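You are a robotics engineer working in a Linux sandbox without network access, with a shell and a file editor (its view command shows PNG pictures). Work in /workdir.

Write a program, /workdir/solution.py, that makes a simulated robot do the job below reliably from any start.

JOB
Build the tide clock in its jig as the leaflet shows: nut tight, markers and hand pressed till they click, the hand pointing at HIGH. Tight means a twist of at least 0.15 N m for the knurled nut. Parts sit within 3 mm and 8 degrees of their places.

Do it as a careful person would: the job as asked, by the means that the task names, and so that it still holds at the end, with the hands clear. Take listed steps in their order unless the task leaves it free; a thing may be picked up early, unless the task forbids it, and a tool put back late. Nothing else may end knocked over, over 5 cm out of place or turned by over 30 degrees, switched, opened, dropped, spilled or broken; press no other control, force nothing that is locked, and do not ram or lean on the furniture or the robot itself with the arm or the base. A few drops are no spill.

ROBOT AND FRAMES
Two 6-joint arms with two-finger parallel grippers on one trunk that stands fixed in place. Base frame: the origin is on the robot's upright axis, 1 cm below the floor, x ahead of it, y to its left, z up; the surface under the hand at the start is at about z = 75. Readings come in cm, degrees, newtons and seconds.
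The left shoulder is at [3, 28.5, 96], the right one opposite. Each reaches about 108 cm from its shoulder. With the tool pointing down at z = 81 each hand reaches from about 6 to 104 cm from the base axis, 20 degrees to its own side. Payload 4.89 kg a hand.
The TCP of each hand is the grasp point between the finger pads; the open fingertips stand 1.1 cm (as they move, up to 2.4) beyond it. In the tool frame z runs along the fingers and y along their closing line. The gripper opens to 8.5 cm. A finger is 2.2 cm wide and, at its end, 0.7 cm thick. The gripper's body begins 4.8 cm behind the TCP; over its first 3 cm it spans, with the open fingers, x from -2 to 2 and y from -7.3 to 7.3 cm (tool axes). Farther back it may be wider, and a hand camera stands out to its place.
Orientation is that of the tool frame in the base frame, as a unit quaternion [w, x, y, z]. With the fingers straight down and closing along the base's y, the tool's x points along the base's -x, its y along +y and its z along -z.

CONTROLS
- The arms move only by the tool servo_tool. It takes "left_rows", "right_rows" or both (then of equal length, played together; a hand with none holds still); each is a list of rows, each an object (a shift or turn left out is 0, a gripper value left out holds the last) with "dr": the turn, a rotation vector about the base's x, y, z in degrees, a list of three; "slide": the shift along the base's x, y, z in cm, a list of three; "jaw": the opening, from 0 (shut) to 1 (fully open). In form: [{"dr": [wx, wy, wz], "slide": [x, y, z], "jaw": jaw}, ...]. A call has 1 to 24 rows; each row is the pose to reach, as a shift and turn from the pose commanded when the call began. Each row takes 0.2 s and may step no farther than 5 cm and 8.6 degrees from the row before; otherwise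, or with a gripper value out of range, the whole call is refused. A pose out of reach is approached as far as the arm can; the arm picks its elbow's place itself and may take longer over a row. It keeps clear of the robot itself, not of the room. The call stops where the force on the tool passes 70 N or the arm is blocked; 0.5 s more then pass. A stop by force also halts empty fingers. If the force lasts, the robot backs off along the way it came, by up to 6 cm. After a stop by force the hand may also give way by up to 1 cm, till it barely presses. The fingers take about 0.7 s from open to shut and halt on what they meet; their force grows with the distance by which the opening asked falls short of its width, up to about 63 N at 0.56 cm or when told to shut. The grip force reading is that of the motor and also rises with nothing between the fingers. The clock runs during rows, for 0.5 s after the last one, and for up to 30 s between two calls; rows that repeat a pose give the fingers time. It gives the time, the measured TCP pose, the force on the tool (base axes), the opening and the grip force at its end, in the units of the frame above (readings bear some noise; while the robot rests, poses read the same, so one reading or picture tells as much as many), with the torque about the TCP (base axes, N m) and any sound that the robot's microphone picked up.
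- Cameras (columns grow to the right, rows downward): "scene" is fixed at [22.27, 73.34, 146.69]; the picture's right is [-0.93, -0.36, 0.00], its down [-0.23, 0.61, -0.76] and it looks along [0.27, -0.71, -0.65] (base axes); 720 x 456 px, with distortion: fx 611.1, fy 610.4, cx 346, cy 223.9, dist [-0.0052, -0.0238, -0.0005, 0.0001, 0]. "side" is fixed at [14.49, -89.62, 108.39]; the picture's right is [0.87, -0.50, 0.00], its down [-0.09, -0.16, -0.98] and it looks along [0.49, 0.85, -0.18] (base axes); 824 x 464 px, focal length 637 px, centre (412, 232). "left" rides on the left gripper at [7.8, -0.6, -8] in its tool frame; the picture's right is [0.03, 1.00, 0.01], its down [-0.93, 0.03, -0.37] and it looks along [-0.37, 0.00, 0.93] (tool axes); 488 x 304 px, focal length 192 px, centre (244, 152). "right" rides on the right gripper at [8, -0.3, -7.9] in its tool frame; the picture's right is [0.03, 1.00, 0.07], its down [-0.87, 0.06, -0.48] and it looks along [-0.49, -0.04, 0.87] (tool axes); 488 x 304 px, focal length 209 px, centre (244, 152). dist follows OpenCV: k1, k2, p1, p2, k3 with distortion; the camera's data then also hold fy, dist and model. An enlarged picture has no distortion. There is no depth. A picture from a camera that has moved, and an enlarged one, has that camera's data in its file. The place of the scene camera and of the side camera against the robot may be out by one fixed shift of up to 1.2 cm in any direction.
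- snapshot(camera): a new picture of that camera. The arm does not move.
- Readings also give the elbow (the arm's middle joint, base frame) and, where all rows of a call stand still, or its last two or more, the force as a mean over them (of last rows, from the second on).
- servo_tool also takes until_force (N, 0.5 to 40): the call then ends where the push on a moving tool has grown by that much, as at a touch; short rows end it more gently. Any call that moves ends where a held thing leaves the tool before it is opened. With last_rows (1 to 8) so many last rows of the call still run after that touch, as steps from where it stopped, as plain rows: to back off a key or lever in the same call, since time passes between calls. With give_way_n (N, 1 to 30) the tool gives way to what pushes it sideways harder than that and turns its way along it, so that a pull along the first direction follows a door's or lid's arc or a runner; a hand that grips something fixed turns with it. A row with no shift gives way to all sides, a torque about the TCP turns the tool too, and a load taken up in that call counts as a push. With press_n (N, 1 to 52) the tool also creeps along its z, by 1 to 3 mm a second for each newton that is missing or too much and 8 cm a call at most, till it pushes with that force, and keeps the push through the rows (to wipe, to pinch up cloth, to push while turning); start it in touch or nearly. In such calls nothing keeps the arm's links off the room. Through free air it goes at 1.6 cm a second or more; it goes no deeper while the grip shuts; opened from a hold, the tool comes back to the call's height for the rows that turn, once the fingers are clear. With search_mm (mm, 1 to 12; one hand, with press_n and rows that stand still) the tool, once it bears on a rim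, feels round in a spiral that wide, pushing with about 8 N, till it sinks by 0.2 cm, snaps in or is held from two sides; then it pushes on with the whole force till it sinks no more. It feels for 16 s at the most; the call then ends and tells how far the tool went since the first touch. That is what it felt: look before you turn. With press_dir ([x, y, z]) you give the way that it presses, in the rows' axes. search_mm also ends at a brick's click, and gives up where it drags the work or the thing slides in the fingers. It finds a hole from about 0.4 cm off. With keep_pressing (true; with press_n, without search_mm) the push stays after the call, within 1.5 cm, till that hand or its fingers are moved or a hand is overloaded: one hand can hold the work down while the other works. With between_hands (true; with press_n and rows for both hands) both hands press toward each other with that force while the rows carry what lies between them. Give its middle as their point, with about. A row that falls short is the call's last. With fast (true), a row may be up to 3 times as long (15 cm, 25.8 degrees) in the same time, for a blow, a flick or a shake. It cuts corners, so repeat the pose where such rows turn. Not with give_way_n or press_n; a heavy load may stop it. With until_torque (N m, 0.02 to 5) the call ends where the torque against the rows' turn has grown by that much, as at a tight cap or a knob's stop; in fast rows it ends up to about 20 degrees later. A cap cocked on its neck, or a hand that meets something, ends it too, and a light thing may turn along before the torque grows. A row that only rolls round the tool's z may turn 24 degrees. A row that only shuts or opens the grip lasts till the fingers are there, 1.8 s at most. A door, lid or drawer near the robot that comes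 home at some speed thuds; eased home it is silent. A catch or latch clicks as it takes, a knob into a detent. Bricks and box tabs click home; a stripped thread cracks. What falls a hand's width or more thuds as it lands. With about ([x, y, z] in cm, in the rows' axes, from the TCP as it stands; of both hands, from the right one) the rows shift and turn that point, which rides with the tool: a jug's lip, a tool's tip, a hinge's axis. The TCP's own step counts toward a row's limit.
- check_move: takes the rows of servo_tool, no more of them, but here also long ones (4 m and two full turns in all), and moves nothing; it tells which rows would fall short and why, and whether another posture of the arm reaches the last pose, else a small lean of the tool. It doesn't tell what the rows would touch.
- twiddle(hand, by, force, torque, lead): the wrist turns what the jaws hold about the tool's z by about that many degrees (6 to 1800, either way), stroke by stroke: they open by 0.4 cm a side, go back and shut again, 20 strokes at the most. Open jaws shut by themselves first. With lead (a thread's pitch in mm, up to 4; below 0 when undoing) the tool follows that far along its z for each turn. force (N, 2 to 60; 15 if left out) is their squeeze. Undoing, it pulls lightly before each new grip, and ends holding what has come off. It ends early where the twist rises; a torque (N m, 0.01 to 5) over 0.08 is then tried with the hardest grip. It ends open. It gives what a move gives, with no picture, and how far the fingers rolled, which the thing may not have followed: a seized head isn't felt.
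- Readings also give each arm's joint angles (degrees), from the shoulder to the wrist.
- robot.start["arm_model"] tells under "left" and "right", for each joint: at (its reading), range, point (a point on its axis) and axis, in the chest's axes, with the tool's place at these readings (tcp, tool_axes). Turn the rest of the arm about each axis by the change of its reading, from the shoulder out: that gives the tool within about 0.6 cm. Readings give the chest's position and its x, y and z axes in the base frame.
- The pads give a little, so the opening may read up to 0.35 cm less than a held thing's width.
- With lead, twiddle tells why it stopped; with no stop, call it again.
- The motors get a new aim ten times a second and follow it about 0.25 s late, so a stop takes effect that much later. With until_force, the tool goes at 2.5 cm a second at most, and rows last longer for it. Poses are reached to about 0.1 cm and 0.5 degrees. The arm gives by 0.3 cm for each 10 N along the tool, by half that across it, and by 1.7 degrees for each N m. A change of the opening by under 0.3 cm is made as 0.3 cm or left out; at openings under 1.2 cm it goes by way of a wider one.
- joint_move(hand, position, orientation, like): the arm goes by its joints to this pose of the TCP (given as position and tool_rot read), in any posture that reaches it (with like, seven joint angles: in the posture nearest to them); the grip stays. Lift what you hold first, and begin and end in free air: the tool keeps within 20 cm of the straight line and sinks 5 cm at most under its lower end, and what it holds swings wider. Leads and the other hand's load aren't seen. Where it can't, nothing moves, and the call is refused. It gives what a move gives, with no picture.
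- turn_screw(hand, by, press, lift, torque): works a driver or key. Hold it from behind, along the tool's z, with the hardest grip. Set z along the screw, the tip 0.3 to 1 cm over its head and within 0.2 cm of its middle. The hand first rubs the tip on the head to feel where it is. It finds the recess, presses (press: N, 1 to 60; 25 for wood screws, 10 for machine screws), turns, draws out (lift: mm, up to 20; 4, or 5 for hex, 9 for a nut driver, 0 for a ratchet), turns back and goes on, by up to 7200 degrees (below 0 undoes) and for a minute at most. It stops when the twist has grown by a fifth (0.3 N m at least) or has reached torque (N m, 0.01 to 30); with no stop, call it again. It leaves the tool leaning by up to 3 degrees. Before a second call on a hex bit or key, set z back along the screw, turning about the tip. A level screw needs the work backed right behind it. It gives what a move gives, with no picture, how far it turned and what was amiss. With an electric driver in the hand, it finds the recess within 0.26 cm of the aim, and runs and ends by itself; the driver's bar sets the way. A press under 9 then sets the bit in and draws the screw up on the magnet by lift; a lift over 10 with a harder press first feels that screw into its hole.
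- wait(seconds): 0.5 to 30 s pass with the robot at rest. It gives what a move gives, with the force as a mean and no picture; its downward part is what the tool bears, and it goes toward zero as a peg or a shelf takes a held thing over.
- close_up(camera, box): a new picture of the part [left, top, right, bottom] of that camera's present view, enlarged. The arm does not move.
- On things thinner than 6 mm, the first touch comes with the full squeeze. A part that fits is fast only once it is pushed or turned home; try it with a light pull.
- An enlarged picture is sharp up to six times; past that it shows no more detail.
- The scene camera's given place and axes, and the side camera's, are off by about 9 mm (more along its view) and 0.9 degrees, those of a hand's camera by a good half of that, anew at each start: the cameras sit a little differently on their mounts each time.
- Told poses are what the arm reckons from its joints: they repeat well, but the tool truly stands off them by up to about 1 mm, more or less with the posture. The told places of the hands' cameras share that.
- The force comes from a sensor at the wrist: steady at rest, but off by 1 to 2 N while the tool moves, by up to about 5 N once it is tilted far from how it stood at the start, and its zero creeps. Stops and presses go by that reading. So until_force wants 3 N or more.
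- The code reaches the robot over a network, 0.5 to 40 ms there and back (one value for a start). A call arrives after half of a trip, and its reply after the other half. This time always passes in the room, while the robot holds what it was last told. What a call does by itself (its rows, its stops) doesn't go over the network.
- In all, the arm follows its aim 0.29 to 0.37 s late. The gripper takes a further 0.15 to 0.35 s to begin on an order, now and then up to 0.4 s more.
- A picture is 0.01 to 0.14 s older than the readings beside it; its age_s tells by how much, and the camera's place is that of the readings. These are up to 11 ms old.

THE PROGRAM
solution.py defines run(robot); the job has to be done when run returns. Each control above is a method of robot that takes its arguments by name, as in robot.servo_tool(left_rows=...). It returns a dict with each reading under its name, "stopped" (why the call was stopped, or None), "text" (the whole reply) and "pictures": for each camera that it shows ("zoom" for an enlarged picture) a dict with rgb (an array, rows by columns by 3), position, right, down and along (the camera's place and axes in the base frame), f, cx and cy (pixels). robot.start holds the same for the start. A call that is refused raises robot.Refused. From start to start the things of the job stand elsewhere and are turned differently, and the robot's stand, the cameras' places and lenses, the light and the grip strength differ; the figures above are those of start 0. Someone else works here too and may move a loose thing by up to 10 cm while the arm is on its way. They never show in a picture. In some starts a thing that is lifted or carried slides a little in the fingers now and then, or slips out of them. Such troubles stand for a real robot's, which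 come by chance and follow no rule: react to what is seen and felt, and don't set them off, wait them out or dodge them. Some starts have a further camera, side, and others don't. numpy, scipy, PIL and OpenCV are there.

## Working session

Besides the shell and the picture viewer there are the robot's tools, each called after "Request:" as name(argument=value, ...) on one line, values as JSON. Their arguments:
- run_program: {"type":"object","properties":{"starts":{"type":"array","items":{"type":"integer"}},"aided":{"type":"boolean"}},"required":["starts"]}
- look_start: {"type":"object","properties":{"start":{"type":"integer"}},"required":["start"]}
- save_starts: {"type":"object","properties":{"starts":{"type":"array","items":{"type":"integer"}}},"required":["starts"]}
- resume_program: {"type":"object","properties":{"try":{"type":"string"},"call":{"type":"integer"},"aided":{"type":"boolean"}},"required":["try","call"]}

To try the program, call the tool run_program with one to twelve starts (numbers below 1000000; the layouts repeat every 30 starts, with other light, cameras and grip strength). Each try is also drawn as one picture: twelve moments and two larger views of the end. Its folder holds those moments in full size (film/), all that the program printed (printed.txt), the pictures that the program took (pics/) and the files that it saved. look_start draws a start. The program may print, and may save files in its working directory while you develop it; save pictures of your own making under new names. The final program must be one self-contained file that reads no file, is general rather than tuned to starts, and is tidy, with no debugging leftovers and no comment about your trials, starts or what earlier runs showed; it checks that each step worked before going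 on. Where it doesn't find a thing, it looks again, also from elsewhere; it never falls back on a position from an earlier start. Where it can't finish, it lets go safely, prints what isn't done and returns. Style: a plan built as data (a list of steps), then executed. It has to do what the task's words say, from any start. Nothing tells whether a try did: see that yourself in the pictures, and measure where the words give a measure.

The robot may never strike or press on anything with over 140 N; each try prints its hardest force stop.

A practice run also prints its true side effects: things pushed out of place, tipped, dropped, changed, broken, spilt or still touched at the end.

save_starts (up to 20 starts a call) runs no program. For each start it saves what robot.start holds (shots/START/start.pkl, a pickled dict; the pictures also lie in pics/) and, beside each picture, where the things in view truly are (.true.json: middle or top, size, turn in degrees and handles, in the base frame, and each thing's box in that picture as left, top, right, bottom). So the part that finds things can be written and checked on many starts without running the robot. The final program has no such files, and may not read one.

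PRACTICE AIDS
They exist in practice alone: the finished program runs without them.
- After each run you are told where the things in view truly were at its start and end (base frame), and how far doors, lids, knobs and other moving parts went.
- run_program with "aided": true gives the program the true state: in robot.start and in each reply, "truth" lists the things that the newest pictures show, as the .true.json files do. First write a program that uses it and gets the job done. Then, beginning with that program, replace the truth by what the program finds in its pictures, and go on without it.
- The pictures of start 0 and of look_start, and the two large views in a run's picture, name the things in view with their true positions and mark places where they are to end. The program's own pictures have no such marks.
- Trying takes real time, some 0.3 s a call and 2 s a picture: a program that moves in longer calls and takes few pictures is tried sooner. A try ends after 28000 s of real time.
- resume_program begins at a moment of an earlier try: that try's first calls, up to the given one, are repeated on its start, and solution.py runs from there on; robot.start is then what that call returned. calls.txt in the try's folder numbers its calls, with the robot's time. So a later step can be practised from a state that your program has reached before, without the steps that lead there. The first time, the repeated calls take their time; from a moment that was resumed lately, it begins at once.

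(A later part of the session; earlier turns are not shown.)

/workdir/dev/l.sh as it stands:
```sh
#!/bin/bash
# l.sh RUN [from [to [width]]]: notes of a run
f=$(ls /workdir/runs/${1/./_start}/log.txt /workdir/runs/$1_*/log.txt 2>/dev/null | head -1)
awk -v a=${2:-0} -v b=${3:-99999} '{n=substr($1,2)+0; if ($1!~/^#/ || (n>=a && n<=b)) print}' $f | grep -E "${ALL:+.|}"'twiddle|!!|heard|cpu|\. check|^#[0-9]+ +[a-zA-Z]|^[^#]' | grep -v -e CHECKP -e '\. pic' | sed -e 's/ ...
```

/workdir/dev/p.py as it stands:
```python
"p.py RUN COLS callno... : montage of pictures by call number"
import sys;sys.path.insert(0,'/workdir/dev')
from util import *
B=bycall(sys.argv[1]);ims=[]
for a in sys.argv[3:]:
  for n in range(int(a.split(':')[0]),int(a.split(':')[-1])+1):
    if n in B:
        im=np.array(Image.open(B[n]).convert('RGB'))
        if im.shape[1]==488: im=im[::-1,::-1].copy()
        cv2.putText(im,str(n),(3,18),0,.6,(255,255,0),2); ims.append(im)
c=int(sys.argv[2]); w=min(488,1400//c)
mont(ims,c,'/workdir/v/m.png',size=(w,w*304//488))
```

```bash
cd /workdir && dev/l.sh 062.76 227 387 150 | grep -v "stands marker"; echo ......;  dev/l.sh 062.76 414 1420 150 | grep -v "stands marker"; python dev/p.py 062_start93 4 186:198; cp v/m.png v/m93.png
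```

```text
#227 DROPPED nut silently
#229 . t281.2 twiddle R[61.91 10.79 81.53] F[-0.4 -0.2 0.1] T[ 0.05 -0.06 0.02] w0.0 g66.2 {'stopped': 'the jaws are shut, and hold nothing', 'fingers
#229 SETBACK screw the nut tight Setback('the nut is not on the spindle') fit_nut fit_nut
#237 made out hand <[65.17 12.56 79.85] axis138 tilt63.0> 0.234 [ 0.3 -1. ]
#237 made out nut <[60.58 11.62 79.67] axis8 tilt90.0> 0.439 [ 0.3 -1. ]
#237 . cpu 5.219
#246 made out nut <[64.99 13.07 79.61] yaw-0.0 tilt0.0> 0.906 [ 0.28 -1.13]
#249 take nut <[64.99 13.07 79.61] yaw-0.0 tilt0.0> right <[64.99 13.07 82.17] yaw-150.0 tilt180.0> -5.918 3.208 True 0.000
#250 stands nut [-0.03 0.02 0. ] 0.897
#252 gripped 2.070 2.108
#255 bring nut <[61.93 10.75 81.51] yaw-143.7 tilt180.0>
#256 regauge nut [ 0. -0.03 0. ] 0.995 0.917
#256 seat [0. 0. 0.] 0.000
#263 felt [0. 0. 0.] [-0.05 0.02 0. ] 0.644 0.120 [-0.3 1.4 13.2]
#268 felt [0.22 0. 0. ] [0.22 0. 0. ] 0.634 0.120 [-0.7 -0.5 13.3]
#276 felt [0.11 0.19 0. ] [0.08 0.24 0. ] 0.624 0.120 [-0.4 -1.2 12.7]
#283 felt [-0.11 0.19 0. ] [-0.17 0.14 0. ] 0.614 0.120 [ 0.1 1. 13.7]
#289 felt [-0.22 0. 0. ] [-0.26 -0.02 0. ] 0.634 0.120 [-0.2 0.6 13.2]
#295 felt [-0.11 -0.19 0. ] [-0.13 -0.22 0. ] 0.614 0.120 [ 0.4 0.6 12.8]
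#300 felt [ 0.11 -0.19 0. ] [ 0.11 -0.19 0. ] 0.614 0.120 [-0.4 -0.6 11.2]
#305 felt [0.45 0. 0. ] [0.45 0.04 0. ] 0.604 0.120 [-1.2 -0.1 11.7]
#311 felt [0.36 0.26 0. ] [0.33 0.24 0. ] 0.624 0.120 [-0.7 0.4 13.6]
#316 felt [0.14 0.43 0. ] [0.14 0.43 0. ] 0.614 0.120 [-0.6 -0.3 12.5]
#322 felt [-0.14 0.43 0. ] [-0.16 0.4 0. ] 0.594 0.120 [ 0.6 0.2 11. ]
#328 felt [-0.36 0.26 0. ] [-0.4 0.24 0. ] 0.614 0.120 [ 0.7 1. 11. ]
#333 felt [-0.45 0. 0. ] [-0.42 0.04 0. ] 0.624 0.120 [-1.4 -0.4 11. ]
#338 felt [-0.36 -0.26 0. ] [-0.36 -0.26 0. ] 0.594 0.120 [-0.4 -0.2 10.6]
#345 felt [-0.14 -0.43 0. ] [-0.2 -0.49 0. ] 0.604 0.120 [-0.1 -0.4 10.4]
#350 felt [ 0.14 -0.43 0. ] [ 0.14 -0.43 0. ] 0.614 0.120 [-0.5 -1.1 11.8]
#357 felt [ 0.36 -0.26 0. ] [ 0.26 -0.27 0. ] 0.564 0.120 [-0.4 1.4 10.7]
#360 bring nut <[61.91 10.77 81.52] yaw-143.7 tilt180.0>
#361 regauge nut [-0.01 0.03 -0.01] 0.990 0.875
#361 seat [0. 0. 0.] 0.000
#368 felt [0. 0. 0.] [0. 0. 0.] 0.045 -0.250 [-0.2 -0.9 5.3]
#370 . t529.2 twiddle R[61.92 10.77 81.31] F[-0.9 -0.4 0.5] T[ 0.05 -0.12 0. ] w3.13 g0.0 {'fingers rolled': 1050.0, 'strokes': 7}
#373 . t598.9 twiddle R[61.96 10.7 81.12] F[-0.6 -0.3 0.8] T[ 0.05 -0.09 -0.02] w3.13 g0.2 {'fingers rolled': 1050.0, 'strokes': 7}
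#376 . t629.6 twiddle R[61.9 10.79 80.92] F[-0.5 0.1 0.5] T[-0.01 -0.07 0.01] w3.13 g0.1 {'stopped': 'the twist at the wrist rose to the torque asked 
#380 nut top 0.118
#387 dial measured right <[61.96 10.79 78.12] yaw7.0 tilt0.2> 0.975
#387 STEP press the blue marker in at 12 o'clock
......
#414 STEP press the white marker in at 3 o'clock
#417 take white marker <[ 70.63 -12.15 75.76] yaw0.0 tilt0.0> right <[ 70.63 -12.15 78.36] yaw-150.0 tilt180.0> 10.435 2.729 True 0.000
#418 stands white marker [-0.03 -0. 0. ] 1.000
#420 gripped 1.600 1.629
#423 bring white marker <[62.71 4.2 80.72] yaw-157.8 tilt180.0>
#424 regauge white marker [0.03 0.01 0.02] 0.989 0.905
#424 seat [-0.1 -0.04 -0.01] 0.662
#428 DROPPED white marker [-0.09 -0.24 1.5 ]
#429 SETBACK press the white marker in at 3 o'clock Setback('the white marker slipped out of the fingers') fit_marker set_in bring bring feel_in set_j
#440 made out washer <[62.6 4.17 78.13] axis-7 tilt21.7> 0.279 [0. 0.]
#440 made out washer <[62.62 4.23 77.93] yaw-0.6 tilt0.0> 0.287 [0. 0.]
#449 made out marker <[ 75. -29.05 75.11] axis136 tilt90.0> 0.967 [0.01 0. ]
#452 take white marker <[ 75. -29.05 75.11] axis136 tilt90.0> right <[ 73.55 -27.66 76.73] axis-44 tilt135.0> 8.414 2.729 True 0.000
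#453 stands white marker [ 0.01 -0.02 0. ] 1.000
#455 gripped 1.630 1.629
#458 bring white marker <[61.36 3.28 80.16] axis34 tilt135.1>
#459 regauge white marker [0.03 0.06 0.02] 0.977 0.891
#459 seat [-0.01 0.02 0.01] 0.478
#463 DROPPED white marker [-0.16 0. 1.59]
#464 SETBACK press the white marker in at 3 o'clock Setback('the white marker slipped out of the fingers') fit_marker set_in bring bring feel_in set_j
#475 headstand 0.316 <[62.67 3.92 78.56] yaw-179.8 tilt171.0> 0.300
#475 made out marker <[62.67 3.92 78.56] yaw-179.8 tilt171.0> 0.300 [0. 0.]
#475 made out marker <[62.7 3.86 78.68] axis-84 tilt46.8> 0.896 [0. 0.]
#478 take white marker <[62.7 3.86 78.68] axis-84 tilt46.8> right <[62.88 2.13 80.73] axis96 tilt142.0> 5.712 2.729 True 0.000
#480 gripped 1.600 1.629
#483 bring white marker <[63.04 4.36 80.78] yaw-154.6 tilt171.3>
#484 regauge white marker [-0.01 -0.01 -0.01] 0.999 0.841
#484 seat [-0.05 0.01 -0. ] 0.606
#489 felt [0. 0. 0.] [0. 0. 0.] 0.097 -0.059 [-0.6 -0.6 3.5]
#495 proud 0.080
#497 . t784.1 R[62.76 4.22 81.78] F[-3. -2. 11.4] T[-0.08 -0.01 -0.01] w0.0 g72.8 {'heard': 'snap'}
#498 pressed -0.080
#499 STEP press the brown marker in at 6 o'clock
#502 take brown marker <[ 69.89 -16.32 75.76] yaw0.0 tilt0.0> right <[ 69.89 -16.32 78.36] yaw-165.0 tilt180.0> 9.827 2.729 True 0.000
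#503 stands brown marker [-0.01 -0. 0. ] 1.000
#505 gripped 1.600 1.629
#508 bring brown marker <[55.42 10. 80.72] yaw-142.9 tilt179.8>
#509 regauge brown marker [ 0.01 -0.01 0.01] 0.963 0.952
#509 seat [-0.01 0.06 -0. ] 0.988
#515 felt [0. 0. 0.] [0. 0. 0.] -0.007 -0.119 [-0.3 0.7 1.6]
#521 proud 0.057
#523 . t817.5 R[55.44 9.97 81.79] F[-0.9 -0.1 11. ] T[-0.04 -0.05 -0.02] w0.0 g72.8 {'heard': 'snap'}
#524 pressed -0.069
#525 STEP press the white marker in at 9 o'clock
#546 dial measured left <[61.91 10.79 78.14] yaw6.5 tilt0.3> 0.876
#563 made out marker <[ 82.54 -23.21 75.1 ] axis-81 tilt90.0> 1.000 [ 0.17 -0.29]
#580 made out nut <[56.3 22.04 81.24] axis139 tilt90.0> 0.401 [ 0.17 -0.5 ]
#580 made out nut <[55. 22.71 83.72] axis1 tilt90.0> 0.314 [ 0.17 -0.5 ]
#580 . cpu 5.541
#586 made out marker <[71.91 2.3 76.43] axis-7 tilt125.1> 0.300 [ 0.15 -0.26]
#586 made out nut <[71.44 2.09 75.9 ] axis-84 tilt92.8> 0.593 [ 0.15 -0.26]
#586 . cpu 5.378
#598 made out marker <[ 79.59 -12.22 74.97] axis79 tilt90.0> 0.225 [ 0.02 -0.06]
#598 made out marker <[ 79.84 -11.85 75. ] axis-89 tilt90.0> 0.338 [ 0.02 -0.06]
#610 made out marker <[36.69 5.31 75.14] axis97 tilt90.0> 0.221 [-0.1 0.06]
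#610 made out marker <[36.68 5.32 75.09] axis96 tilt90.0> 0.169 [-0.1 0.06]
#621 made out marker <[ 82.52 -23.22 75.15] axis-81 tilt90.0> 1.000 [ 0.16 -0.3 ]
#628 headstand 0.277 <[ 84.86 -38.65 75.59] yaw179.9 tilt175.5> 0.303
#628 made out marker <[ 84.86 -38.65 75.59] yaw179.9 tilt175.5> 0.303 [-0.01 -0.05]
#628 made out marker <[ 85.37 -38.6 75.02] axis-174 tilt90.0> 0.324 [-0.01 -0.05]
#636 headstand 0.209 <[33.72 31.96 75.87] yaw180.0 tilt176.7> 0.167
#636 made out marker <[33.77 32.02 74.51] yaw0.0 tilt0.0> 0.209 [-0.06 0.11]
#636 made out marker <[33.8 31.25 74.83] axis148 tilt69.5> 0.208 [-0.06 0.11]
#647 made out nut <[52.09 0.94 78.58] axis8 tilt90.0> 0.385 [ 0.13 -0.24]
#647 made out nut <[53.02 0.67 76.13] axis-174 tilt101.9> 0.505 [ 0.13 -0.24]
#647 . cpu 5.288
#653 made out marker <[72.14 6.03 75.63] axis-122 tilt58.1> 0.251 [ 0.18 -0.31]
#653 made out nut <[72.09 5.55 77.68] axis-156 tilt90.0> 0.457 [ 0.18 -0.31]
#653 . cpu 5.372
#662 made out marker <[ 79.42 -12.21 74.83] axis95 tilt90.0> 0.244 [ 0.02 -0.05]
#662 made out marker <[ 80.41 -12.28 74.73] axis-175 tilt90.0> 0.275 [ 0.02 -0.05]
#662 . cpu 4.044
#668 made out marker <[72.69 8.03 75.07] axis6 tilt90.0> 0.151 [ 0.18 -0.32]
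#668 made out nut <[71.08 7.14 78.65] axis5 tilt90.0> 0.166 [ 0.18 -0.32]
#668 . cpu 5.452
#680 made out nut <[56.49 23.48 80.39] axis-87 tilt103.4> 0.399 [ 0.17 -0.49]
#680 made out marker <[57.37 23.57 79.63] axis22 tilt50.2> 0.289 [ 0.17 -0.49]
#680 . cpu 5.533
#686 made out marker <[68.35 20.53 75.57] axis100 tilt90.0> 0.238 [ 0.22 -0.29]
#686 made out marker <[68.43 20.75 77. ] axis-173 tilt90.0> 0.338 [ 0.22 -0.29]
#686 . cpu 5.567
#692 made out nut <[72.15 2.94 76.54] axis-175 tilt90.0> 0.360 [ 0.09 -0.13]
#692 made out nut <[72.14 3.02 76.06] axis-174 tilt90.0> 0.400 [ 0.09 -0.13]
#692 . cpu 4.513
#701 made out hand <[55.92 26.5 83.47] axis-28 tilt90.0> 0.164 [ 0.14 -0.47]
#701 made out marker <[57.74 24.21 79.94] axis-172 tilt90.0> 0.245 [ 0.14 -0.47]
#701 . cpu 5.103
#707 made out nut <[70.45 17.9 76.28] axis-43 tilt89.8> 0.414 [ 0.19 -0.32]
#707 made out nut <[70.83 18.18 76.8 ] axis178 tilt90.0> 0.425 [ 0.19 -0.32]
#707 . cpu 5.627
#713 made out nut <[66.63 34.66 77.32] axis-157 tilt90.0> 0.451 [ 0.17 -0.44]
#713 made out nut <[67.22 33.46 76.88] axis-177 tilt100.7> 0.511 [ 0.17 -0.44]
#713 . cpu 5.545
#722 made out nut <[51.45 18.75 79.71] axis9 tilt90.0> 0.257 [ 0.1 -0.14]
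#722 made out nut <[53.03 18.22 79.48] axis-171 tilt90.0> 0.378 [ 0.1 -0.14]
#722 . cpu 4.571
#728 made out marker <[33.18 34.92 74.68] axis66 tilt44.8> 0.238 [-0.04 0.1 ]
#728 made out marker <[33.51 34.66 75.25] axis115 tilt90.0> 0.239 [-0.04 0.1 ]
#734 made out nut <[65.93 24.41 76.32] axis3 tilt90.0> 0.394 [ 0.21 -0.52]
#734 made out nut <[67.37 25.3 77.45] axis-177 tilt90.0> 0.492 [ 0.21 -0.52]
#734 SETBACK press the white marker in at 9 o'clock Setback('no white marker was found') fit_marker set_in bring bring fetch seek
#734 . cpu 6.151
#770 made out marker <[ 82.52 -23.21 75.04] axis-81 tilt90.0> 0.967 [ 0.16 -0.29]
#783 headstand 0.273 <[ 84.91 -38.67 75.57] yaw179.9 tilt175.5> 0.287
#783 made out marker <[ 84.91 -38.67 75.57] yaw179.9 tilt175.5> 0.287 [-0.01 -0.05]
#783 made out marker <[ 85.42 -38.63 74.99] axis-175 tilt90.0> 0.341 [-0.01 -0.05]
#783 . cpu 4.062
#792 made out washer <[58.91 4.85 78.81] yaw-0.0 tilt0.0> 0.184 [ 0. -0.01]
#792 made out washer <[59.25 4.7 77.82] yaw0.2 tilt0.0> 0.303 [ 0. -0.01]
#798 made out marker <[ 79.4 -12.23 74.89] axis95 tilt90.0> 0.222 [ 0.02 -0.06]
#798 made out marker <[ 79.84 -11.86 74.98] axis-89 tilt90.0> 0.335 [ 0.02 -0.06]
#810 made out nut <[56.27 22.05 81.15] axis93 tilt90.0> 0.271 [ 0.17 -0.49]
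#810 made out nut <[56.24 22.9 82.1 ] axis-89 tilt90.0> 0.335 [ 0.17 -0.49]
#810 . cpu 5.171
#819 made out marker <[ 82.53 -23.22 75.07] axis-81 tilt90.0> 0.953 [ 0.14 -0.29]
#825 made out marker <[70.94 2.92 79.58] axis122 tilt54.3> 0.359 [ 0.09 -0.16]
#825 made out nut <[70.66 3.72 79.08] axis8 tilt90.0> 0.544 [ 0.09 -0.16]
#825 . cpu 4.549
#842 made out marker <[ 82.54 -23.23 75.11] axis-81 tilt90.0> 1.000 [ 0.14 -0.29]
#853 headstand 0.184 <[33.72 31.95 75.82] yaw180.0 tilt177.0> 0.183
#853 made out marker <[33.72 31.95 75.82] yaw180.0 tilt177.0> 0.183 [-0.07 0.12]
#853 made out marker <[33.67 31.08 75.22] axis149 tilt64.8> 0.239 [-0.07 0.12]
#859 made out marker <[72.02 5.28 75.71] axis-94 tilt60.0> 0.213 [ 0.2 -0.31]
#859 made out nut <[71.79 5.77 75.87] axis-177 tilt90.0> 0.435 [ 0.2 -0.31]
#859 . cpu 5.862
#865 made out marker <[36.66 5.39 75.03] axis96 tilt112.4> 0.167 [-0.12 0.08]
#865 made out marker <[36.63 5.82 75.05] axis97 tilt90.0> 0.202 [-0.12 0.08]
#878 made out marker <[54.3 24.24 80.3 ] axis-95 tilt67.4> 0.146 [ 0.14 -0.45]
#878 made out marker <[55.5 24.06 79.66] axis1 tilt62.0> 0.221 [ 0.14 -0.45]
#878 . cpu 4.744
#887 made out marker <[ 79.59 -12.24 74.97] axis79 tilt90.0> 0.244 [ 0.02 -0.06]
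#887 made out marker <[ 79.85 -11.87 75.01] axis-89 tilt90.0> 0.340 [ 0.02 -0.06]
#887 . cpu 4.026
#893 made out marker <[71.64 7.95 77.26] axis-14 tilt156.0> 0.196 [ 0.18 -0.32]
#893 made out nut <[72.29 7.95 76.46] axis6 tilt70.8> 0.338 [ 0.18 -0.32]
#893 . cpu 5.544
#905 made out nut <[56.43 23.47 80.42] axis-87 tilt103.4> 0.386 [ 0.18 -0.49]
#905 made out marker <[57.38 23.57 79.7 ] axis25 tilt48.6> 0.289 [ 0.18 -0.49]
#905 . cpu 5.541
#911 made out marker <[68.76 21.37 76.21] axis-171 tilt90.0> 0.221 [ 0.23 -0.29]
#911 made out marker <[68.43 20.75 77. ] axis-174 tilt90.0> 0.333 [ 0.23 -0.29]
#911 . cpu 5.366
#917 made out marker <[72.19 3.01 76.93] axis-62 tilt132.8> 0.279 [ 0.15 -0.28]
#917 made out nut <[71.33 2.09 76.01] axis-84 tilt92.8> 0.597 [ 0.15 -0.28]
#917 . cpu 5.383
#926 made out nut <[71.18 18.04 76.06] axis-169 tilt90.0> 0.357 [ 0.24 -0.33]
#926 made out nut <[69.39 18.1 76.38] axis-10 tilt85.7> 0.420 [ 0.24 -0.33]
#926 . cpu 5.474
#932 made out nut <[66.64 34.62 77.18] axis-157 tilt90.0> 0.437 [ 0.16 -0.43]
#932 made out nut <[67.18 33.75 76.97] axis-177 tilt100.5> 0.527 [ 0.16 -0.43]
#932 . cpu 5.897
#938 made out marker <[72. 4.78 77.13] axis-68 tilt125.3> 0.316 [ 0.19 -0.3 ]
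#938 made out marker <[71.13 4.92 77.36] axis34 tilt159.8> 0.279 [ 0.19 -0.3 ]
#938 . cpu 5.779
#947 made out nut <[51.46 18.86 79.73] axis9 tilt90.0> 0.244 [ 0.1 -0.14]
#947 made out nut <[53.06 18.18 79.31] axis-171 tilt90.0> 0.371 [ 0.1 -0.14]
#947 . cpu 4.637
#953 made out marker <[33.72 34.71 74.54] axis114 tilt90.0> 0.221 [-0.06 0.11]
#953 headstand 0.256 <[33.36 35.13 75.62] yaw179.9 tilt174.5> 0.176
#953 made out marker <[33.18 34.92 74.53] axis48 tilt27.4> 0.256 [-0.06 0.11]
#959 made out marker <[66.61 24.19 77.05] axis-15 tilt90.0> 0.179 [ 0.21 -0.51]
#959 made out nut <[67.36 25.28 77.53] axis-178 tilt90.0> 0.488 [ 0.21 -0.51]
#959 SETBACK press the white marker in at 9 o'clock Setback('no white marker was found') fit_marker set_in bring bring fetch seek
#959 . cpu 5.955
#995 made out marker <[ 82.54 -23.2 75.09] axis-81 tilt90.0> 0.986 [ 0.15 -0.29]
#1012 made out nut <[56.17 23.18 80.97] axis-87 tilt104.7> 0.390 [ 0.17 -0.5 ]
#1012 made out nut <[56.27 22.9 82.42] axis-89 tilt99.4> 0.436 [ 0.17 -0.5 ]
#1012 . cpu 5.594
#1018 made out marker <[71.5 2.17 76.32] axis7 tilt90.0> 0.292 [ 0.15 -0.26]
#1018 made out nut <[71.5 1.35 76.12] axis98 tilt90.0> 0.371 [ 0.15 -0.26]
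#1018 . cpu 5.707
#1027 made out marker <[ 79.59 -12.24 74.9 ] axis78 tilt90.0> 0.222 [ 0.02 -0.06]
#1027 made out marker <[ 79.84 -11.86 74.95] axis-89 tilt90.0> 0.359 [ 0.02 -0.06]
#1027 . cpu 4.135
#1042 made out nut <[70.31 2.14 79.03] axis96 tilt80.4> 0.543 [ 0.16 -0.27]
#1042 made out marker <[69.92 4.04 79.14] axis-86 tilt90.0> 0.435 [ 0.16 -0.27]
#1042 . cpu 5.918
#1053 made out marker <[ 82.52 -23.21 75.09] axis-81 tilt90.0> 0.986 [ 0.15 -0.3 ]
#1060 headstand 0.276 <[ 84.84 -38.66 75.61] yaw180.0 tilt176.4> 0.276
#1060 made out marker <[ 84.84 -38.66 75.61] yaw180.0 tilt176.4> 0.276 [ 0. -0.05]
#1060 made out marker <[ 85.36 -38.6 75.05] axis-173 tilt90.0> 0.341 [ 0. -0.05]
#1060 . cpu 4.094
#1068 headstand 0.196 <[33.7 32. 75.67] yaw179.9 tilt175.1> 0.176
#1068 made out marker <[33.7 32. 75.67] yaw179.9 tilt175.1> 0.176 [-0.06 0.11]
#1068 made out marker <[33.81 31.29 74.78] axis146 tilt68.2> 0.209 [-0.06 0.11]
#1079 made out nut <[52.06 1.04 78.54] axis8 tilt90.0> 0.398 [ 0.15 -0.24]
#1079 made out nut <[52.04 0.9 77.91] axis6 tilt93.7> 0.606 [ 0.15 -0.24]
#1079 . cpu 5.548
#1085 made out marker <[36.57 6.53 74.91] axis-84 tilt90.0> 0.149 [-0.12 0.08]
#1085 made out marker <[36.44 7.68 74.92] axis-83 tilt90.0> 0.153 [-0.12 0.08]
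#1091 made out marker <[71.95 5.69 76.81] axis65 tilt150.7> 0.278 [ 0.19 -0.31]
#1091 made out nut <[72.01 5.75 77.74] axis-154 tilt90.0> 0.388 [ 0.19 -0.31]
#1091 . cpu 5.578
#1102 made out marker <[54.56 24.25 79.52] axis-86 tilt90.0> 0.131 [ 0.15 -0.47]
#1102 made out nut <[55.26 24.22 79.94] axis3 tilt70.2> 0.442 [ 0.15 -0.47]
#1102 . cpu 4.823
#1108 made out nut <[51.46 18.65 80.18] axis9 tilt90.0> 0.336 [ 0.1 -0.15]
#1108 made out nut <[53.1 18.03 78.86] axis-171 tilt90.0> 0.367 [ 0.1 -0.15]
#1108 . cpu 4.680
#1117 made out marker <[ 79.58 -12.22 75.02] axis78 tilt90.0> 0.230 [ 0.02 -0.06]
#1117 made out marker <[ 79.83 -11.86 75.01] axis-89 tilt90.0> 0.338 [ 0.02 -0.06]
#1117 . cpu 4.094
#1129 made out nut <[56.49 23.49 80.39] axis-87 tilt103.4> 0.399 [ 0.18 -0.49]
#1129 made out marker <[57.38 23.57 79.6 ] axis21 tilt50.0> 0.283 [ 0.18 -0.49]
#1129 . cpu 5.467
#1135 made out marker <[68.35 21.21 76.65] axis162 tilt157.2> 0.216 [ 0.22 -0.29]
#1135 made out marker <[68.42 20.71 77.09] axis-176 tilt106.4> 0.372 [ 0.22 -0.29]
#1135 . cpu 5.483
#1141 made out marker <[71.92 2.32 76.44] axis-10 tilt129.5> 0.308 [ 0.14 -0.25]
#1141 made out nut <[71.33 2.09 75.89] axis-84 tilt92.7> 0.589 [ 0.14 -0.25]
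#1141 . cpu 5.638
#1150 made out nut <[66.66 34.58 77.22] axis-158 tilt90.0> 0.445 [ 0.17 -0.43]
#1150 made out nut <[67.23 33.33 76.83] axis-177 tilt100.3> 0.536 [ 0.17 -0.43]
#1150 . cpu 5.500
#1156 made out marker <[71.86 2.86 76.42] axis2 tilt90.0> 0.282 [ 0.19 -0.29]
#1156 made out nut <[72.24 2.26 75.96] axis-83 tilt90.0> 0.516 [ 0.19 -0.29]
#1156 . cpu 5.684
#1162 made out marker <[70.83 18.11 76.38] axis127 tilt39.3> 0.273 [ 0.18 -0.31]
#1162 made out marker <[70.49 18.26 77.31] axis30 tilt155.4> 0.337 [ 0.18 -0.31]
#1162 . cpu 5.649
#1171 made out nut <[51.43 18.88 79.96] axis10 tilt90.0> 0.243 [ 0.11 -0.15]
#1171 made out nut <[53.1 17.85 79.34] axis-170 tilt90.0> 0.384 [ 0.11 -0.15]
#1171 . cpu 4.543
#1177 made out marker <[33.24 36.04 75.72] axis96 tilt90.0> 0.214 [ 0.06 -0.01]
#1177 made out marker <[31.89 35.65 78.16] axis-173 tilt90.0> 0.249 [ 0.06 -0.01]
#1177 . cpu 4.181
#1183 made out nut <[67.39 24.59 75.84] axis-178 tilt90.0> 0.462 [ 0.19 -0.52]
#1183 made out nut <[67.37 25.3 77.42] axis-178 tilt90.0> 0.498 [ 0.19 -0.52]
#1183 SETBACK press the white marker in at 9 o'clock Setback('no white marker was found') fit_marker set_in bring bring fetch seek
#1183 . cpu 4.972
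#1219 made out marker <[ 82.55 -23.2 75.1 ] axis-81 tilt90.0> 0.972 [ 0.17 -0.29]
#1231 made out marker <[36.57 6.58 74.94] axis-84 tilt90.0> 0.139 [-0.09 0.01]
#1231 made out marker <[36.54 7.12 75.62] axis-73 tilt66.1> 0.134 [-0.09 0.01]
#1242 made out nut <[56.4 22.14 81.53] axis140 tilt90.0> 0.447 [ 0.18 -0.49]
#1242 headstand 0.338 <[55.91 22.7 83.76] yaw180.0 tilt177.4> 0.227
#1242 made out marker <[56. 22.65 82.86] axis162 tilt15.1> 0.338 [ 0.18 -0.49]
#1242 . cpu 5.683
#1254 made out marker <[ 79.41 -12.24 74.83] axis95 tilt90.0> 0.223 [ 0. -0.06]
#1254 made out marker <[ 79.83 -11.87 74.95] axis-89 tilt90.0> 0.311 [ 0. -0.06]
#1254 . cpu 4.373
#1260 made out nut <[72.57 2.59 76.17] axis-131 tilt90.0> 0.198 [ 0.16 -0.28]
#1260 made out marker <[72.26 1.28 77.09] axis143 tilt90.0> 0.205 [ 0.16 -0.28]
#1260 . cpu 5.922
#1272 made out nut <[70.39 2.89 78.6 ] axis-75 tilt90.0> 0.314 [ 0.17 -0.28]
#1272 made out marker <[69.95 4.06 79.12] axis-86 tilt90.0> 0.433 [ 0.17 -0.28]
#1272 . cpu 6.052
#1282 made out marker <[ 84.95 -38.46 74.91] axis-4 tilt57.8> 0.296 [ 0.03 -0.03]
#1282 made out marker <[ 85.4 -38.64 75. ] axis-176 tilt90.0> 0.320 [ 0.03 -0.03]
#1282 . cpu 4.085
#1291 made out marker <[ 82.54 -23.21 75.06] axis-81 tilt90.0> 0.977 [ 0.14 -0.29]
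#1298 headstand 0.244 <[ 84.75 -38.61 75.63] yaw-179.9 tilt175.1> 0.265
#1298 made out marker <[ 84.75 -38.61 75.63] yaw-179.9 tilt175.1> 0.265 [ 0. -0.05]
#1298 made out marker <[ 85.38 -38.64 75.01] axis-179 tilt90.0> 0.288 [ 0. -0.05]
#1298 . cpu 4.127
#1306 headstand 0.190 <[33.73 31.99 75.77] yaw180.0 tilt177.3> 0.163
#1306 made out marker <[33.73 31.99 75.77] yaw180.0 tilt177.3> 0.163 [-0.06 0.11]
#1306 made out washer <[33.59 31.62 74.14] yaw0.2 tilt0.0> 0.188 [-0.06 0.11]
#1317 headstand 0.241 <[51.2 19.6 76.06] yaw180.0 tilt177.0> 0.211
#1317 made out marker <[51.2 19.6 76.06] yaw180.0 tilt177.0> 0.211 [ 0.12 -0.21]
#1317 made out nut <[50.3 18.86 76.19] axis4 tilt90.0> 0.301 [ 0.12 -0.21]
#1317 . cpu 4.091
#1326 made out marker <[ 79.63 -12.22 74.85] axis71 tilt64.6> 0.212 [ 0.02 -0.06]
#1326 made out marker <[ 80.41 -12.32 74.85] axis178 tilt106.4> 0.318 [ 0.02 -0.06]
#1326 . cpu 4.099
#1332 made out nut <[72.35 6.18 76.6 ] axis-114 tilt90.0> 0.391 [ 0.19 -0.31]
#1332 made out nut <[72.04 5.69 77.58] axis-147 tilt90.0> 0.373 [ 0.19 -0.31]
#1332 . cpu 5.680
#1344 made out nut <[56.49 23.48 80.42] axis-87 tilt103.4> 0.398 [ 0.18 -0.49]
#1344 made out nut <[56.01 23.06 82.39] axis-90 tilt99.9> 0.450 [ 0.18 -0.49]
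#1344 . cpu 5.510
#1350 made out nut <[68.53 21.32 76.47] axis-171 tilt90.0> 0.326 [ 0.23 -0.29]
#1350 made out marker <[68.45 20.73 77.12] axis-176 tilt103.4> 0.383 [ 0.23 -0.29]
#1350 . cpu 5.824
#1356 made out marker <[71.54 2.16 76.22] axis6 tilt90.0> 0.365 [ 0.15 -0.26]
#1356 made out nut <[71.5 1.35 75.93] axis96 tilt87.4> 0.563 [ 0.15 -0.26]
#1356 . cpu 5.804
#1365 made out nut <[70.61 18.01 75.96] axis-7 tilt90.0> 0.413 [ 0.19 -0.31]
#1365 made out nut <[70.89 18.13 76.81] axis171 tilt90.0> 0.409 [ 0.19 -0.31]
#1365 . cpu 5.641
#1371 made out nut <[66.67 34.6 77.12] axis-157 tilt90.0> 0.458 [ 0.16 -0.43]
#1371 made out nut <[67.23 33.62 76.77] axis-177 tilt100.4> 0.519 [ 0.16 -0.43]
#1371 . cpu 5.535
#1377 made out marker <[71.88 2.94 76.62] axis14 tilt67.6> 0.263 [ 0.17 -0.28]
#1377 made out marker <[72.57 2.61 76.05] axis128 tilt60.7> 0.298 [ 0.17 -0.28]
#1377 . cpu 5.743
#1386 made out nut <[51.47 18.69 79.62] axis9 tilt90.0> 0.271 [ 0.1 -0.14]
#1386 made out nut <[53.02 18.24 79.54] axis-171 tilt90.0> 0.400 [ 0.1 -0.14]
#1386 . cpu 4.369
#1392 made out marker <[64.95 4.46 78.96] axis-8 tilt90.0> 0.904 [ 0.19 -0.18]
#1395 take white marker <[64.95 4.46 78.96] axis-8 tilt90.0> left <[66.63 4.24 80.76] axis172 tilt150.0> 11.353 2.729 True 0.000
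#1396 stands white marker [0.01 0.01 0. ] 0.655
#1398 gripped 1.600 1.629
#1401 bring white marker <[59.34 17.65 79.81] axis-9 tilt120.0>
#1402 regauge white marker [0.3 0.05 0.18] 0.949 0.815
#1402 seat [-0. -0.01 -0. ] 0.333
#1407 felt [0. 0. 0.] [0. 0. 0.] 0.126 0.067 [-0.3 0.1 1.5]
#1413 proud 0.047
#1415 . t2402.7 L[61.21 17.36 81.78] F[-2.9 0. 13.1] T[ 0.11 0.04 -0.02] w0.0 g73.2 {'heard': 'snap'}
#1416 pressed -0.103
#1417 STEP press the green marker in at 1 o'clock
```

View /workdir/v/m93.png

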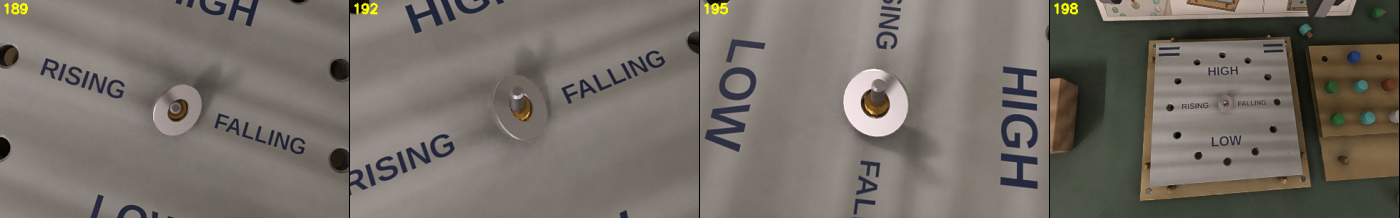

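```bash
cd /workdir && cat src/35_parts.py
```

```text
# ---------------------------------------------------------------- finding the small parts


class Spot:
    """Something small on the bench; it has a name once it has been made out."""

    def __init__(self, p, shade, strength, name=None):
        self.p, self.tint, self.strength = p, shade, strength
        self.name, self.seat, self.vain_looks = name, None, 0

    def doubt(self, name):
        """How unlikely it is to be the part of this name; a marker may show by its stem alone."""
        if self.name:
            return -1.0 if self.name == name else np.inf
        off = unlikeness(self.tint, name)
        if "marker" in name:
            off = min(off, 0.9 + unlikeness(self.tint, "stem"))
        return off + 8 * max(0.0, 0.36 - self.strength) + 0.7 * self.vain_looks


class Part:
    """A part of the kit; while it is held, `grip` is its pose in the tool's frame.

    `down` is the way it was lifted from, in the same frame. Once it is on the way to its `seat`,
    `clicks` is the count of those heard until then.
    """

    def __init__(self, kind, pose, colour=None):
        self.kind, self.pose, self.colour = kind, pose, colour
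        self.grip = self.down = self.seat = self.clicks = None
        self.fitted = False

    @property
    def name(self):
        return " ".join(filter(None, (self.colour, self.kind)))

    @property
    def middle(self):
        return self.pose.world(MIDDLES[self.kind])


def marker_outline(view, pose):
    head, stem = silhouette(view, pose, [HEAD, STEM], 3.0)
    if pose.local(view.camera.p)[2] < 0:
        stem = path_edge(view, pose, hull_of(view, pose, STEM), 3.0)
    return [head, stem]


def head_outline(view, pose):
    return silhouette(view, pose, [HEAD], 3.0)


def nut_outline(view, pose):
    top = NUT_THICK - 0.03 if pose.local(view.camera.p)[2] > 0 else 0.03
    return silhouette(view, pose, [NUT], 9.0) + [path_edge(view, pose, ring(radius, top), 3.0)
                                                 for radius in (HOLE - 0.02, NUT_RADIUS - 0.02)]


def washer_outline(view, pose):
    return [path_edge(view, pose, ring(radius, WASHER_THICK - 0.03), 3.0) for radius in (HOLE, WASHER_RADIUS)]


def hand_outline(view, pose):
    return silhouette(view, pose, BODIES["hand"], 3.0)


def hub_outline(view, pose):
    return silhouette(view, pose, BODIES["hand"], 2.0)[:1]


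def movement_outline(view, pose):
    ahead, _, above = pose.local(view.camera.p)
    upturned_side = [CASE[np.argsort(CASE @ pose.R[2])[4:]]] * int(pose.tilt > 60)
    return (silhouette(view, pose, [CASE, HANGER, THREAD])[:1] + silhouette(view, pose, upturned_side, 3.0)
            + silhouette(view, pose, [HANGER, THREAD] + [CASE] * int(ahead < CASE_HALF), 3.0)[:1]
            + silhouette(view, pose, [THREAD, SPINDLE] + [CASE] * int(above < CASE_HEIGHT))[:2])


OUTLINES = {"marker": marker_outline, "nut": nut_outline, "washer": washer_outline, "hand": hand_outline,
            "movement": movement_outline}


def fit_part(views, kind, pose, spread, reaches, outline=None):
    """Flat parts show best as they are; those with deep shadows show best by their hue."""
    layer = "hues" if kind in ("marker", "movement") else "smooth"
    is_round = kind in ("marker", "nut", "washer") or outline is hub_outline
    return fit(views, pose, outline or OUTLINES[kind], spread, reaches, layer, is_round)


def black_patch(view, near):
    """The outline, in pixels, of the largest patch that is as black as an upper face of the movement's case."""
    black = (norm(tint(view.smooth) - view.white - CASE_TINT, axis=-1) < 0.125) & (view.smooth.mean(-1) < 90)
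    black = disc_mean(black * np.float32(view.hidden == 0), round(0.4 * view.pixels_per_cm(near))) > 0.45
    patches = cv2.findContours(black.astype(np.uint8), cv2.RETR_EXTERNAL, cv2.CHAIN_APPROX_NONE)[0]
    return max(patches, key=cv2.contourArea)[:, 0] if patches else view.project(near[None])


def case_postures(views, near, scale):
    """The poses in which the movement may be lying, however it has fallen."""
    patches = [black_patch(view, near) for view in views]
    top = meeting_point(views, [view.on_plane(patch.mean(0), near) for view, patch in zip(views, patches)])
    rims = [view.on_plane(patch, top) @ [1, 1j, 0] for view, patch in zip(views, patches)]
    yaw = np.angle(sum(((rim - np.roll(rim, 20)) ** 4).sum() for rim in rims), True) / 4
    for side, tilt, spin in itertools.product(range(0, 360, 90), (8, 25, 50, 90, 131), range(0, 360, 90)):
        R = turn(Z * (yaw + side)) @ turn(Y * tilt) @ turn(Z * spin)
        upper = MIDDLES["movement"] + R[2] / (2 * np.abs(R[2]) / np.ptp(CASE, axis=0)).sum()
        if R[2, 0] > -0.9:
            yield Pose(top - scale * R @ upper, R, scale)


def make_out_movement(views, guess):
    """The movement's pose near a level guess, and the share of its outline that is seen."""
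    level = locate(views, quarter_turns(guess), movement_outline, 1.2, "hues")
    if level[1] > 0.8:
        return level
    coarse, spread = [view.reduced(2) for view in views], (0.5, 0.5, 0.5, 10, 10, 10, 0)
    fits = [fit_part(coarse, "movement", pose, spread, (10, 7, 5, 3, 2))
            for pose in (level[0], *case_postures(views, guess.world(CASE_HEIGHT * Z), guess.s))]
    pose, _ = max(fits, key=lambda found: found[1] * evidence(coarse, found[0], movement_outline, "hues"))
    leaning = fit_part(views, "movement", pose, spread, (8, 5, 3, 2))
    note("   level, leaning", level, leaning)
    return leaning if leaning[1] > level[1] + 0.05 else level


def disc_mean(image, radius):
    disc = cv2.getStructuringElement(cv2.MORPH_ELLIPSE, (2 * radius + 1, 2 * radius + 1))
    return cv2.filter2D(image, -1, disc / disc.sum())


def spots_in(view, middle, half):
    """The patches of a small part's size that differ from their surroundings, on the level of a point."""
    cell = 0.1
    steps = np.arange(-half - 2.0, half + 2.0, cell)
    image, valid = view.flat(Pose(middle), steps, steps)
    core, fine = (np.dstack([tint(mean) - view.white, 0.3 * np.log(mean.mean(-1) + 4)]).astype(np.float32)
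                  for mean in (disc_mean(image, 7), disc_mean(image, 2)))
    around = ring(15, 0, 12)[:, :2].round().astype(int)
    gaps = [norm(core - np.roll(fine, shift, (0, 1)), axis=-1) for shift in around]
    rough = cv2.GaussianBlur(np.sort(gaps, 0)[1:5].mean(0), (0, 0), 2.5)
    inner = ndimage.minimum_filter(valid, 21) & (np.abs(steps) < half) & (np.abs(steps) < half)[:, None]
    nearby = np.argwhere(np.ones((13, 13))) - 6
    spots = []
    peaks = (rough == ndimage.maximum_filter(rough, 15)) & (rough > 0.1)
    peaks[len(steps) // 2, len(steps) // 2] = True
    for peak in np.argwhere(peaks & inner):
        centres = (peak + nearby)[:, None, ::-1]
        outside = view.sample(centres + around, fine)
        inside = np.array([view.sample(centres + ring(radius, 0, 8)[:, :2], fine) for radius in (4.2, 7.2)])
        gaps = np.sort(norm(inside[:, :, :, None] - outside[:, None], axis=-1), -1)[..., 1:5].mean(-1)
        strength = np.sort(gaps, -1)[..., :3].mean(-1)
        which, best = np.unravel_index(strength.argmax(), strength.shape)
        if strength.max() > 0.14:
            weights = np.maximum(strength[which] - 0.85 * strength.max(), 0)
            place = steps[0] + cell * (peak + np.average(nearby, 0, weights))
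            spots.append(Spot(middle + [*place, 0], np.median(inside[which, best, :, :2], 0), strength.max()))
    return [spot for spot in spots
            if not any(same_spot(spot, other) and other.strength > spot.strength for other in spots)]


def same_spot(one, other, within=1.3):
    return norm((one.p - other.p)[:2]) < within and norm(one.tint - other.tint) < 0.25 + 0.45 * norm(one.tint)


def unlikeness(shade, name):
    """How far a tint is from that of a part; strong colours vary more, and mostly in depth."""
    usual = chroma(TINTS[name])
    off = (chroma(shade) - usual) * np.exp(-1j * np.angle(usual))
    leeway = np.where(off.real > 0, 0.4, 0.8) if abs(usual) > 0.2 else 1.0
    return np.hypot(leeway * off.real, off.imag) / (0.15 + 0.2 * abs(usual))


def marker_colour(shade):
    return min((name for name in TINTS if "marker" in name), key=lambda name: unlikeness(shade, name)).split()[0]


def tint_at(view, points):
    return tint(view.sample(view.project(points)).mean(0)) - view.white


def hub_and_tip(view, spot):
    """Where the slim thing of a spot's hue is thickest, and its far end, both on the spot's level."""
    cell = 0.06
    steps = np.arange(-8.0, 8.0, cell)
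    image, valid = view.flat(Pose(spot.p), steps, steps)
    colour = chroma(tint(image) - view.white)
    red = ndimage.binary_fill_holes((np.abs(np.angle(colour / chroma(spot.tint), True)) < 11) & (np.abs(colour) > 0.42))
    depth = cell * ndimage.distance_transform_edt(red & valid)
    depth *= ~ndimage.maximum_filter(depth > 1.2, round(3.0 / cell))
    labels, offsets = ndimage.label(depth, np.ones((3, 3)))[0].ravel(), box(steps, steps, (0,))
    own = labels == labels[np.argmin(norm(offsets, axis=1) + 99 * (depth.ravel() < 0.35))]
    hub = np.median(offsets[own & (depth.ravel() >= 0.9 * depth.ravel()[own].max())], 0)
    return spot.p + hub, spot.p + offsets[own][norm(offsets[own] - hub, axis=1).argmax()]


def hand_postures(views, spot, scale):
    """The poses in which the clock's hand may be lying at a spot."""
    hubs, tips = np.swapaxes([hub_and_tip(view, spot) for view in views], 0, 1)
    middle, longest = meeting_point(views, hubs), norm(tips - hubs, axis=1).argmax()
    pointer = POINTER[-4:].mean(0) - MIDDLES["hand"]
    for roll, drop in itertools.product(range(0, 360, 45), (0.0, 0.8)):
        level = middle + turn(X * roll) @ pointer - drop * Z
        way = views[longest].on_plane(views[longest].project(tips[longest]), level) - middle
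        R = turn(Z * heading(way)) @ turn(X * roll)
        R = swing(R @ pointer, way) @ R
        yield Pose(middle - scale * R @ MIDDLES["hand"], R, scale)


def postures(piece, views, spot, scale):
    """The poses in which a part may be lying, of which this piece shows as the spot."""
    if piece == "hand":
        return hand_postures(views, spot, scale)
    tilts = {"nut": (0, 90), "washer": (0,)}.get(piece, (0, 65, 90, 120, 156, 180))
    turns = [turn(Z * yaw) @ turn(Y * tilt) for tilt in tilts for yaw in range(0, 360, 30 if tilt % 180 else 360)]
    return [Pose(spot.p - scale * R @ MIDDLES.get(piece, -Z * STEM_LENGTH / 2), R, scale) for R in turns]


def head_colour(view, pose):
    uv = view.project(pose.world(ring(0.6, 0.6, 16)))
    if pose.local(view.camera.p)[2] < 0:
        uv = uv[np.argsort(depth_in(view, pose, STEM, uv))[:8]]
    return marker_colour(tint(view.sample(uv).mean(0)) - view.white)


def footing(floors, kind, pose):
    """How well a part at this pose rests on the surface below it: 1 at the best, 0 where it would be sunk in."""
    gap = pose.world(BODIES[kind][0])[:, 2].min() - floors.top(pose.world(MIDDLES[kind]) + 0.8 * Z)
    return np.interp(gap, (-1.0, -0.45, 0.45, 0.9), (0.0, 1.0, 1.0, 0.88))


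def best_posture(views, guesses, floors, reach):
    """The kind and pose, within reach of one of the guesses, that fit best, and the share of the outline seen."""
    coarse = [view.reduced(max(1, round(view.pixels_per_cm(guesses[0][1].p) / 20))) for view in views]
    spread, fits = (0.3, 0.3, 0.3, 15, 15, 15, 0), []
    for kind, guess in guesses:
        if reach:
            places = [snap(view, guess, OUTLINES[kind], reach, "hues")[0].p for view in coarse]
            guess = Pose(meeting_point(coarse, places), guess.R, guess.s)
        pose, share = fit_part(coarse, kind, guess, spread, (5, 3, 2))
        score = evidence(coarse, pose, OUTLINES[kind], "hues") * share ** 0.5 * footing(floors, kind, pose)
        fits.append((score, kind, pose))
    _, kind, pose = max(fits, key=lambda found: found[0])
    pose, share = fit_part(views, kind, pose, spread, (5, 3, 2))
    lean = pose.tilt - 90 * round(pose.tilt / 90)
    level = pose.turned_about(MIDDLES[kind], turn(unit(np.cross(pose.axis, Z)) * lean) @ pose.R)
    level, level_share = fit_part(views, kind, level, (0.2, 0.2, 0.2, 0, 0, 5, 0), (6, 4, 3, 2))
    if abs(lean) < 20 and level_share > share - (0.15 if abs(lean) < 9 else 0.06):
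        pose, share = level, level_share
    if kind == "marker" and pose.tilt < 30:
        headstand = fit_part(views, kind, pose.turned_about(MIDDLES[kind], DOWN), spread, (8, 5, 3, 2))
        note("headstand", share, *headstand)
        pose, share = headstand if headstand[1] > 0.85 * share else (pose, share)
    return kind, pose, share


def make_out(views, spot, floors, scale):
    """The small part that a spot turns out to be in close views, or else one that shows clearly beside it, or None."""
    sightings = [min((seen for seen in spots_in(view, spot.p, 1.8) if same_spot(spot, seen, 2.5)), default=spot,
                     key=lambda seen: norm(seen.p - spot.p) - 3 * seen.strength) for view in views]
    if all(seen is spot for seen in sightings):
        spot.strength = min(spot.strength, 0.2)
    places, shades = zip(*((seen.p, seen.tint) for seen in sightings))
    seen = Spot(meeting_point(views, places), np.mean(shades, 0), spot.strength)
    guesses = [(piece.replace("stem", "marker"), pose)
               for piece in {name.split()[-1] for name in TINTS if unlikeness(seen.tint, name) < 1.5}
               for pose in postures(piece, views, seen, scale)]
    for reach, least in ((0.0, 0.64 - 0.07 * spot.vain_looks), (1.0, 0.7)) if guesses else ():
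        kind, pose, share = best_posture(views, guesses, floors, reach)
        note("made out", kind, pose, share, seen.tint)
        if share >= least:
            return Part(kind, pose, head_colour(views[0], pose) if kind == "marker" else None)
    return None
```

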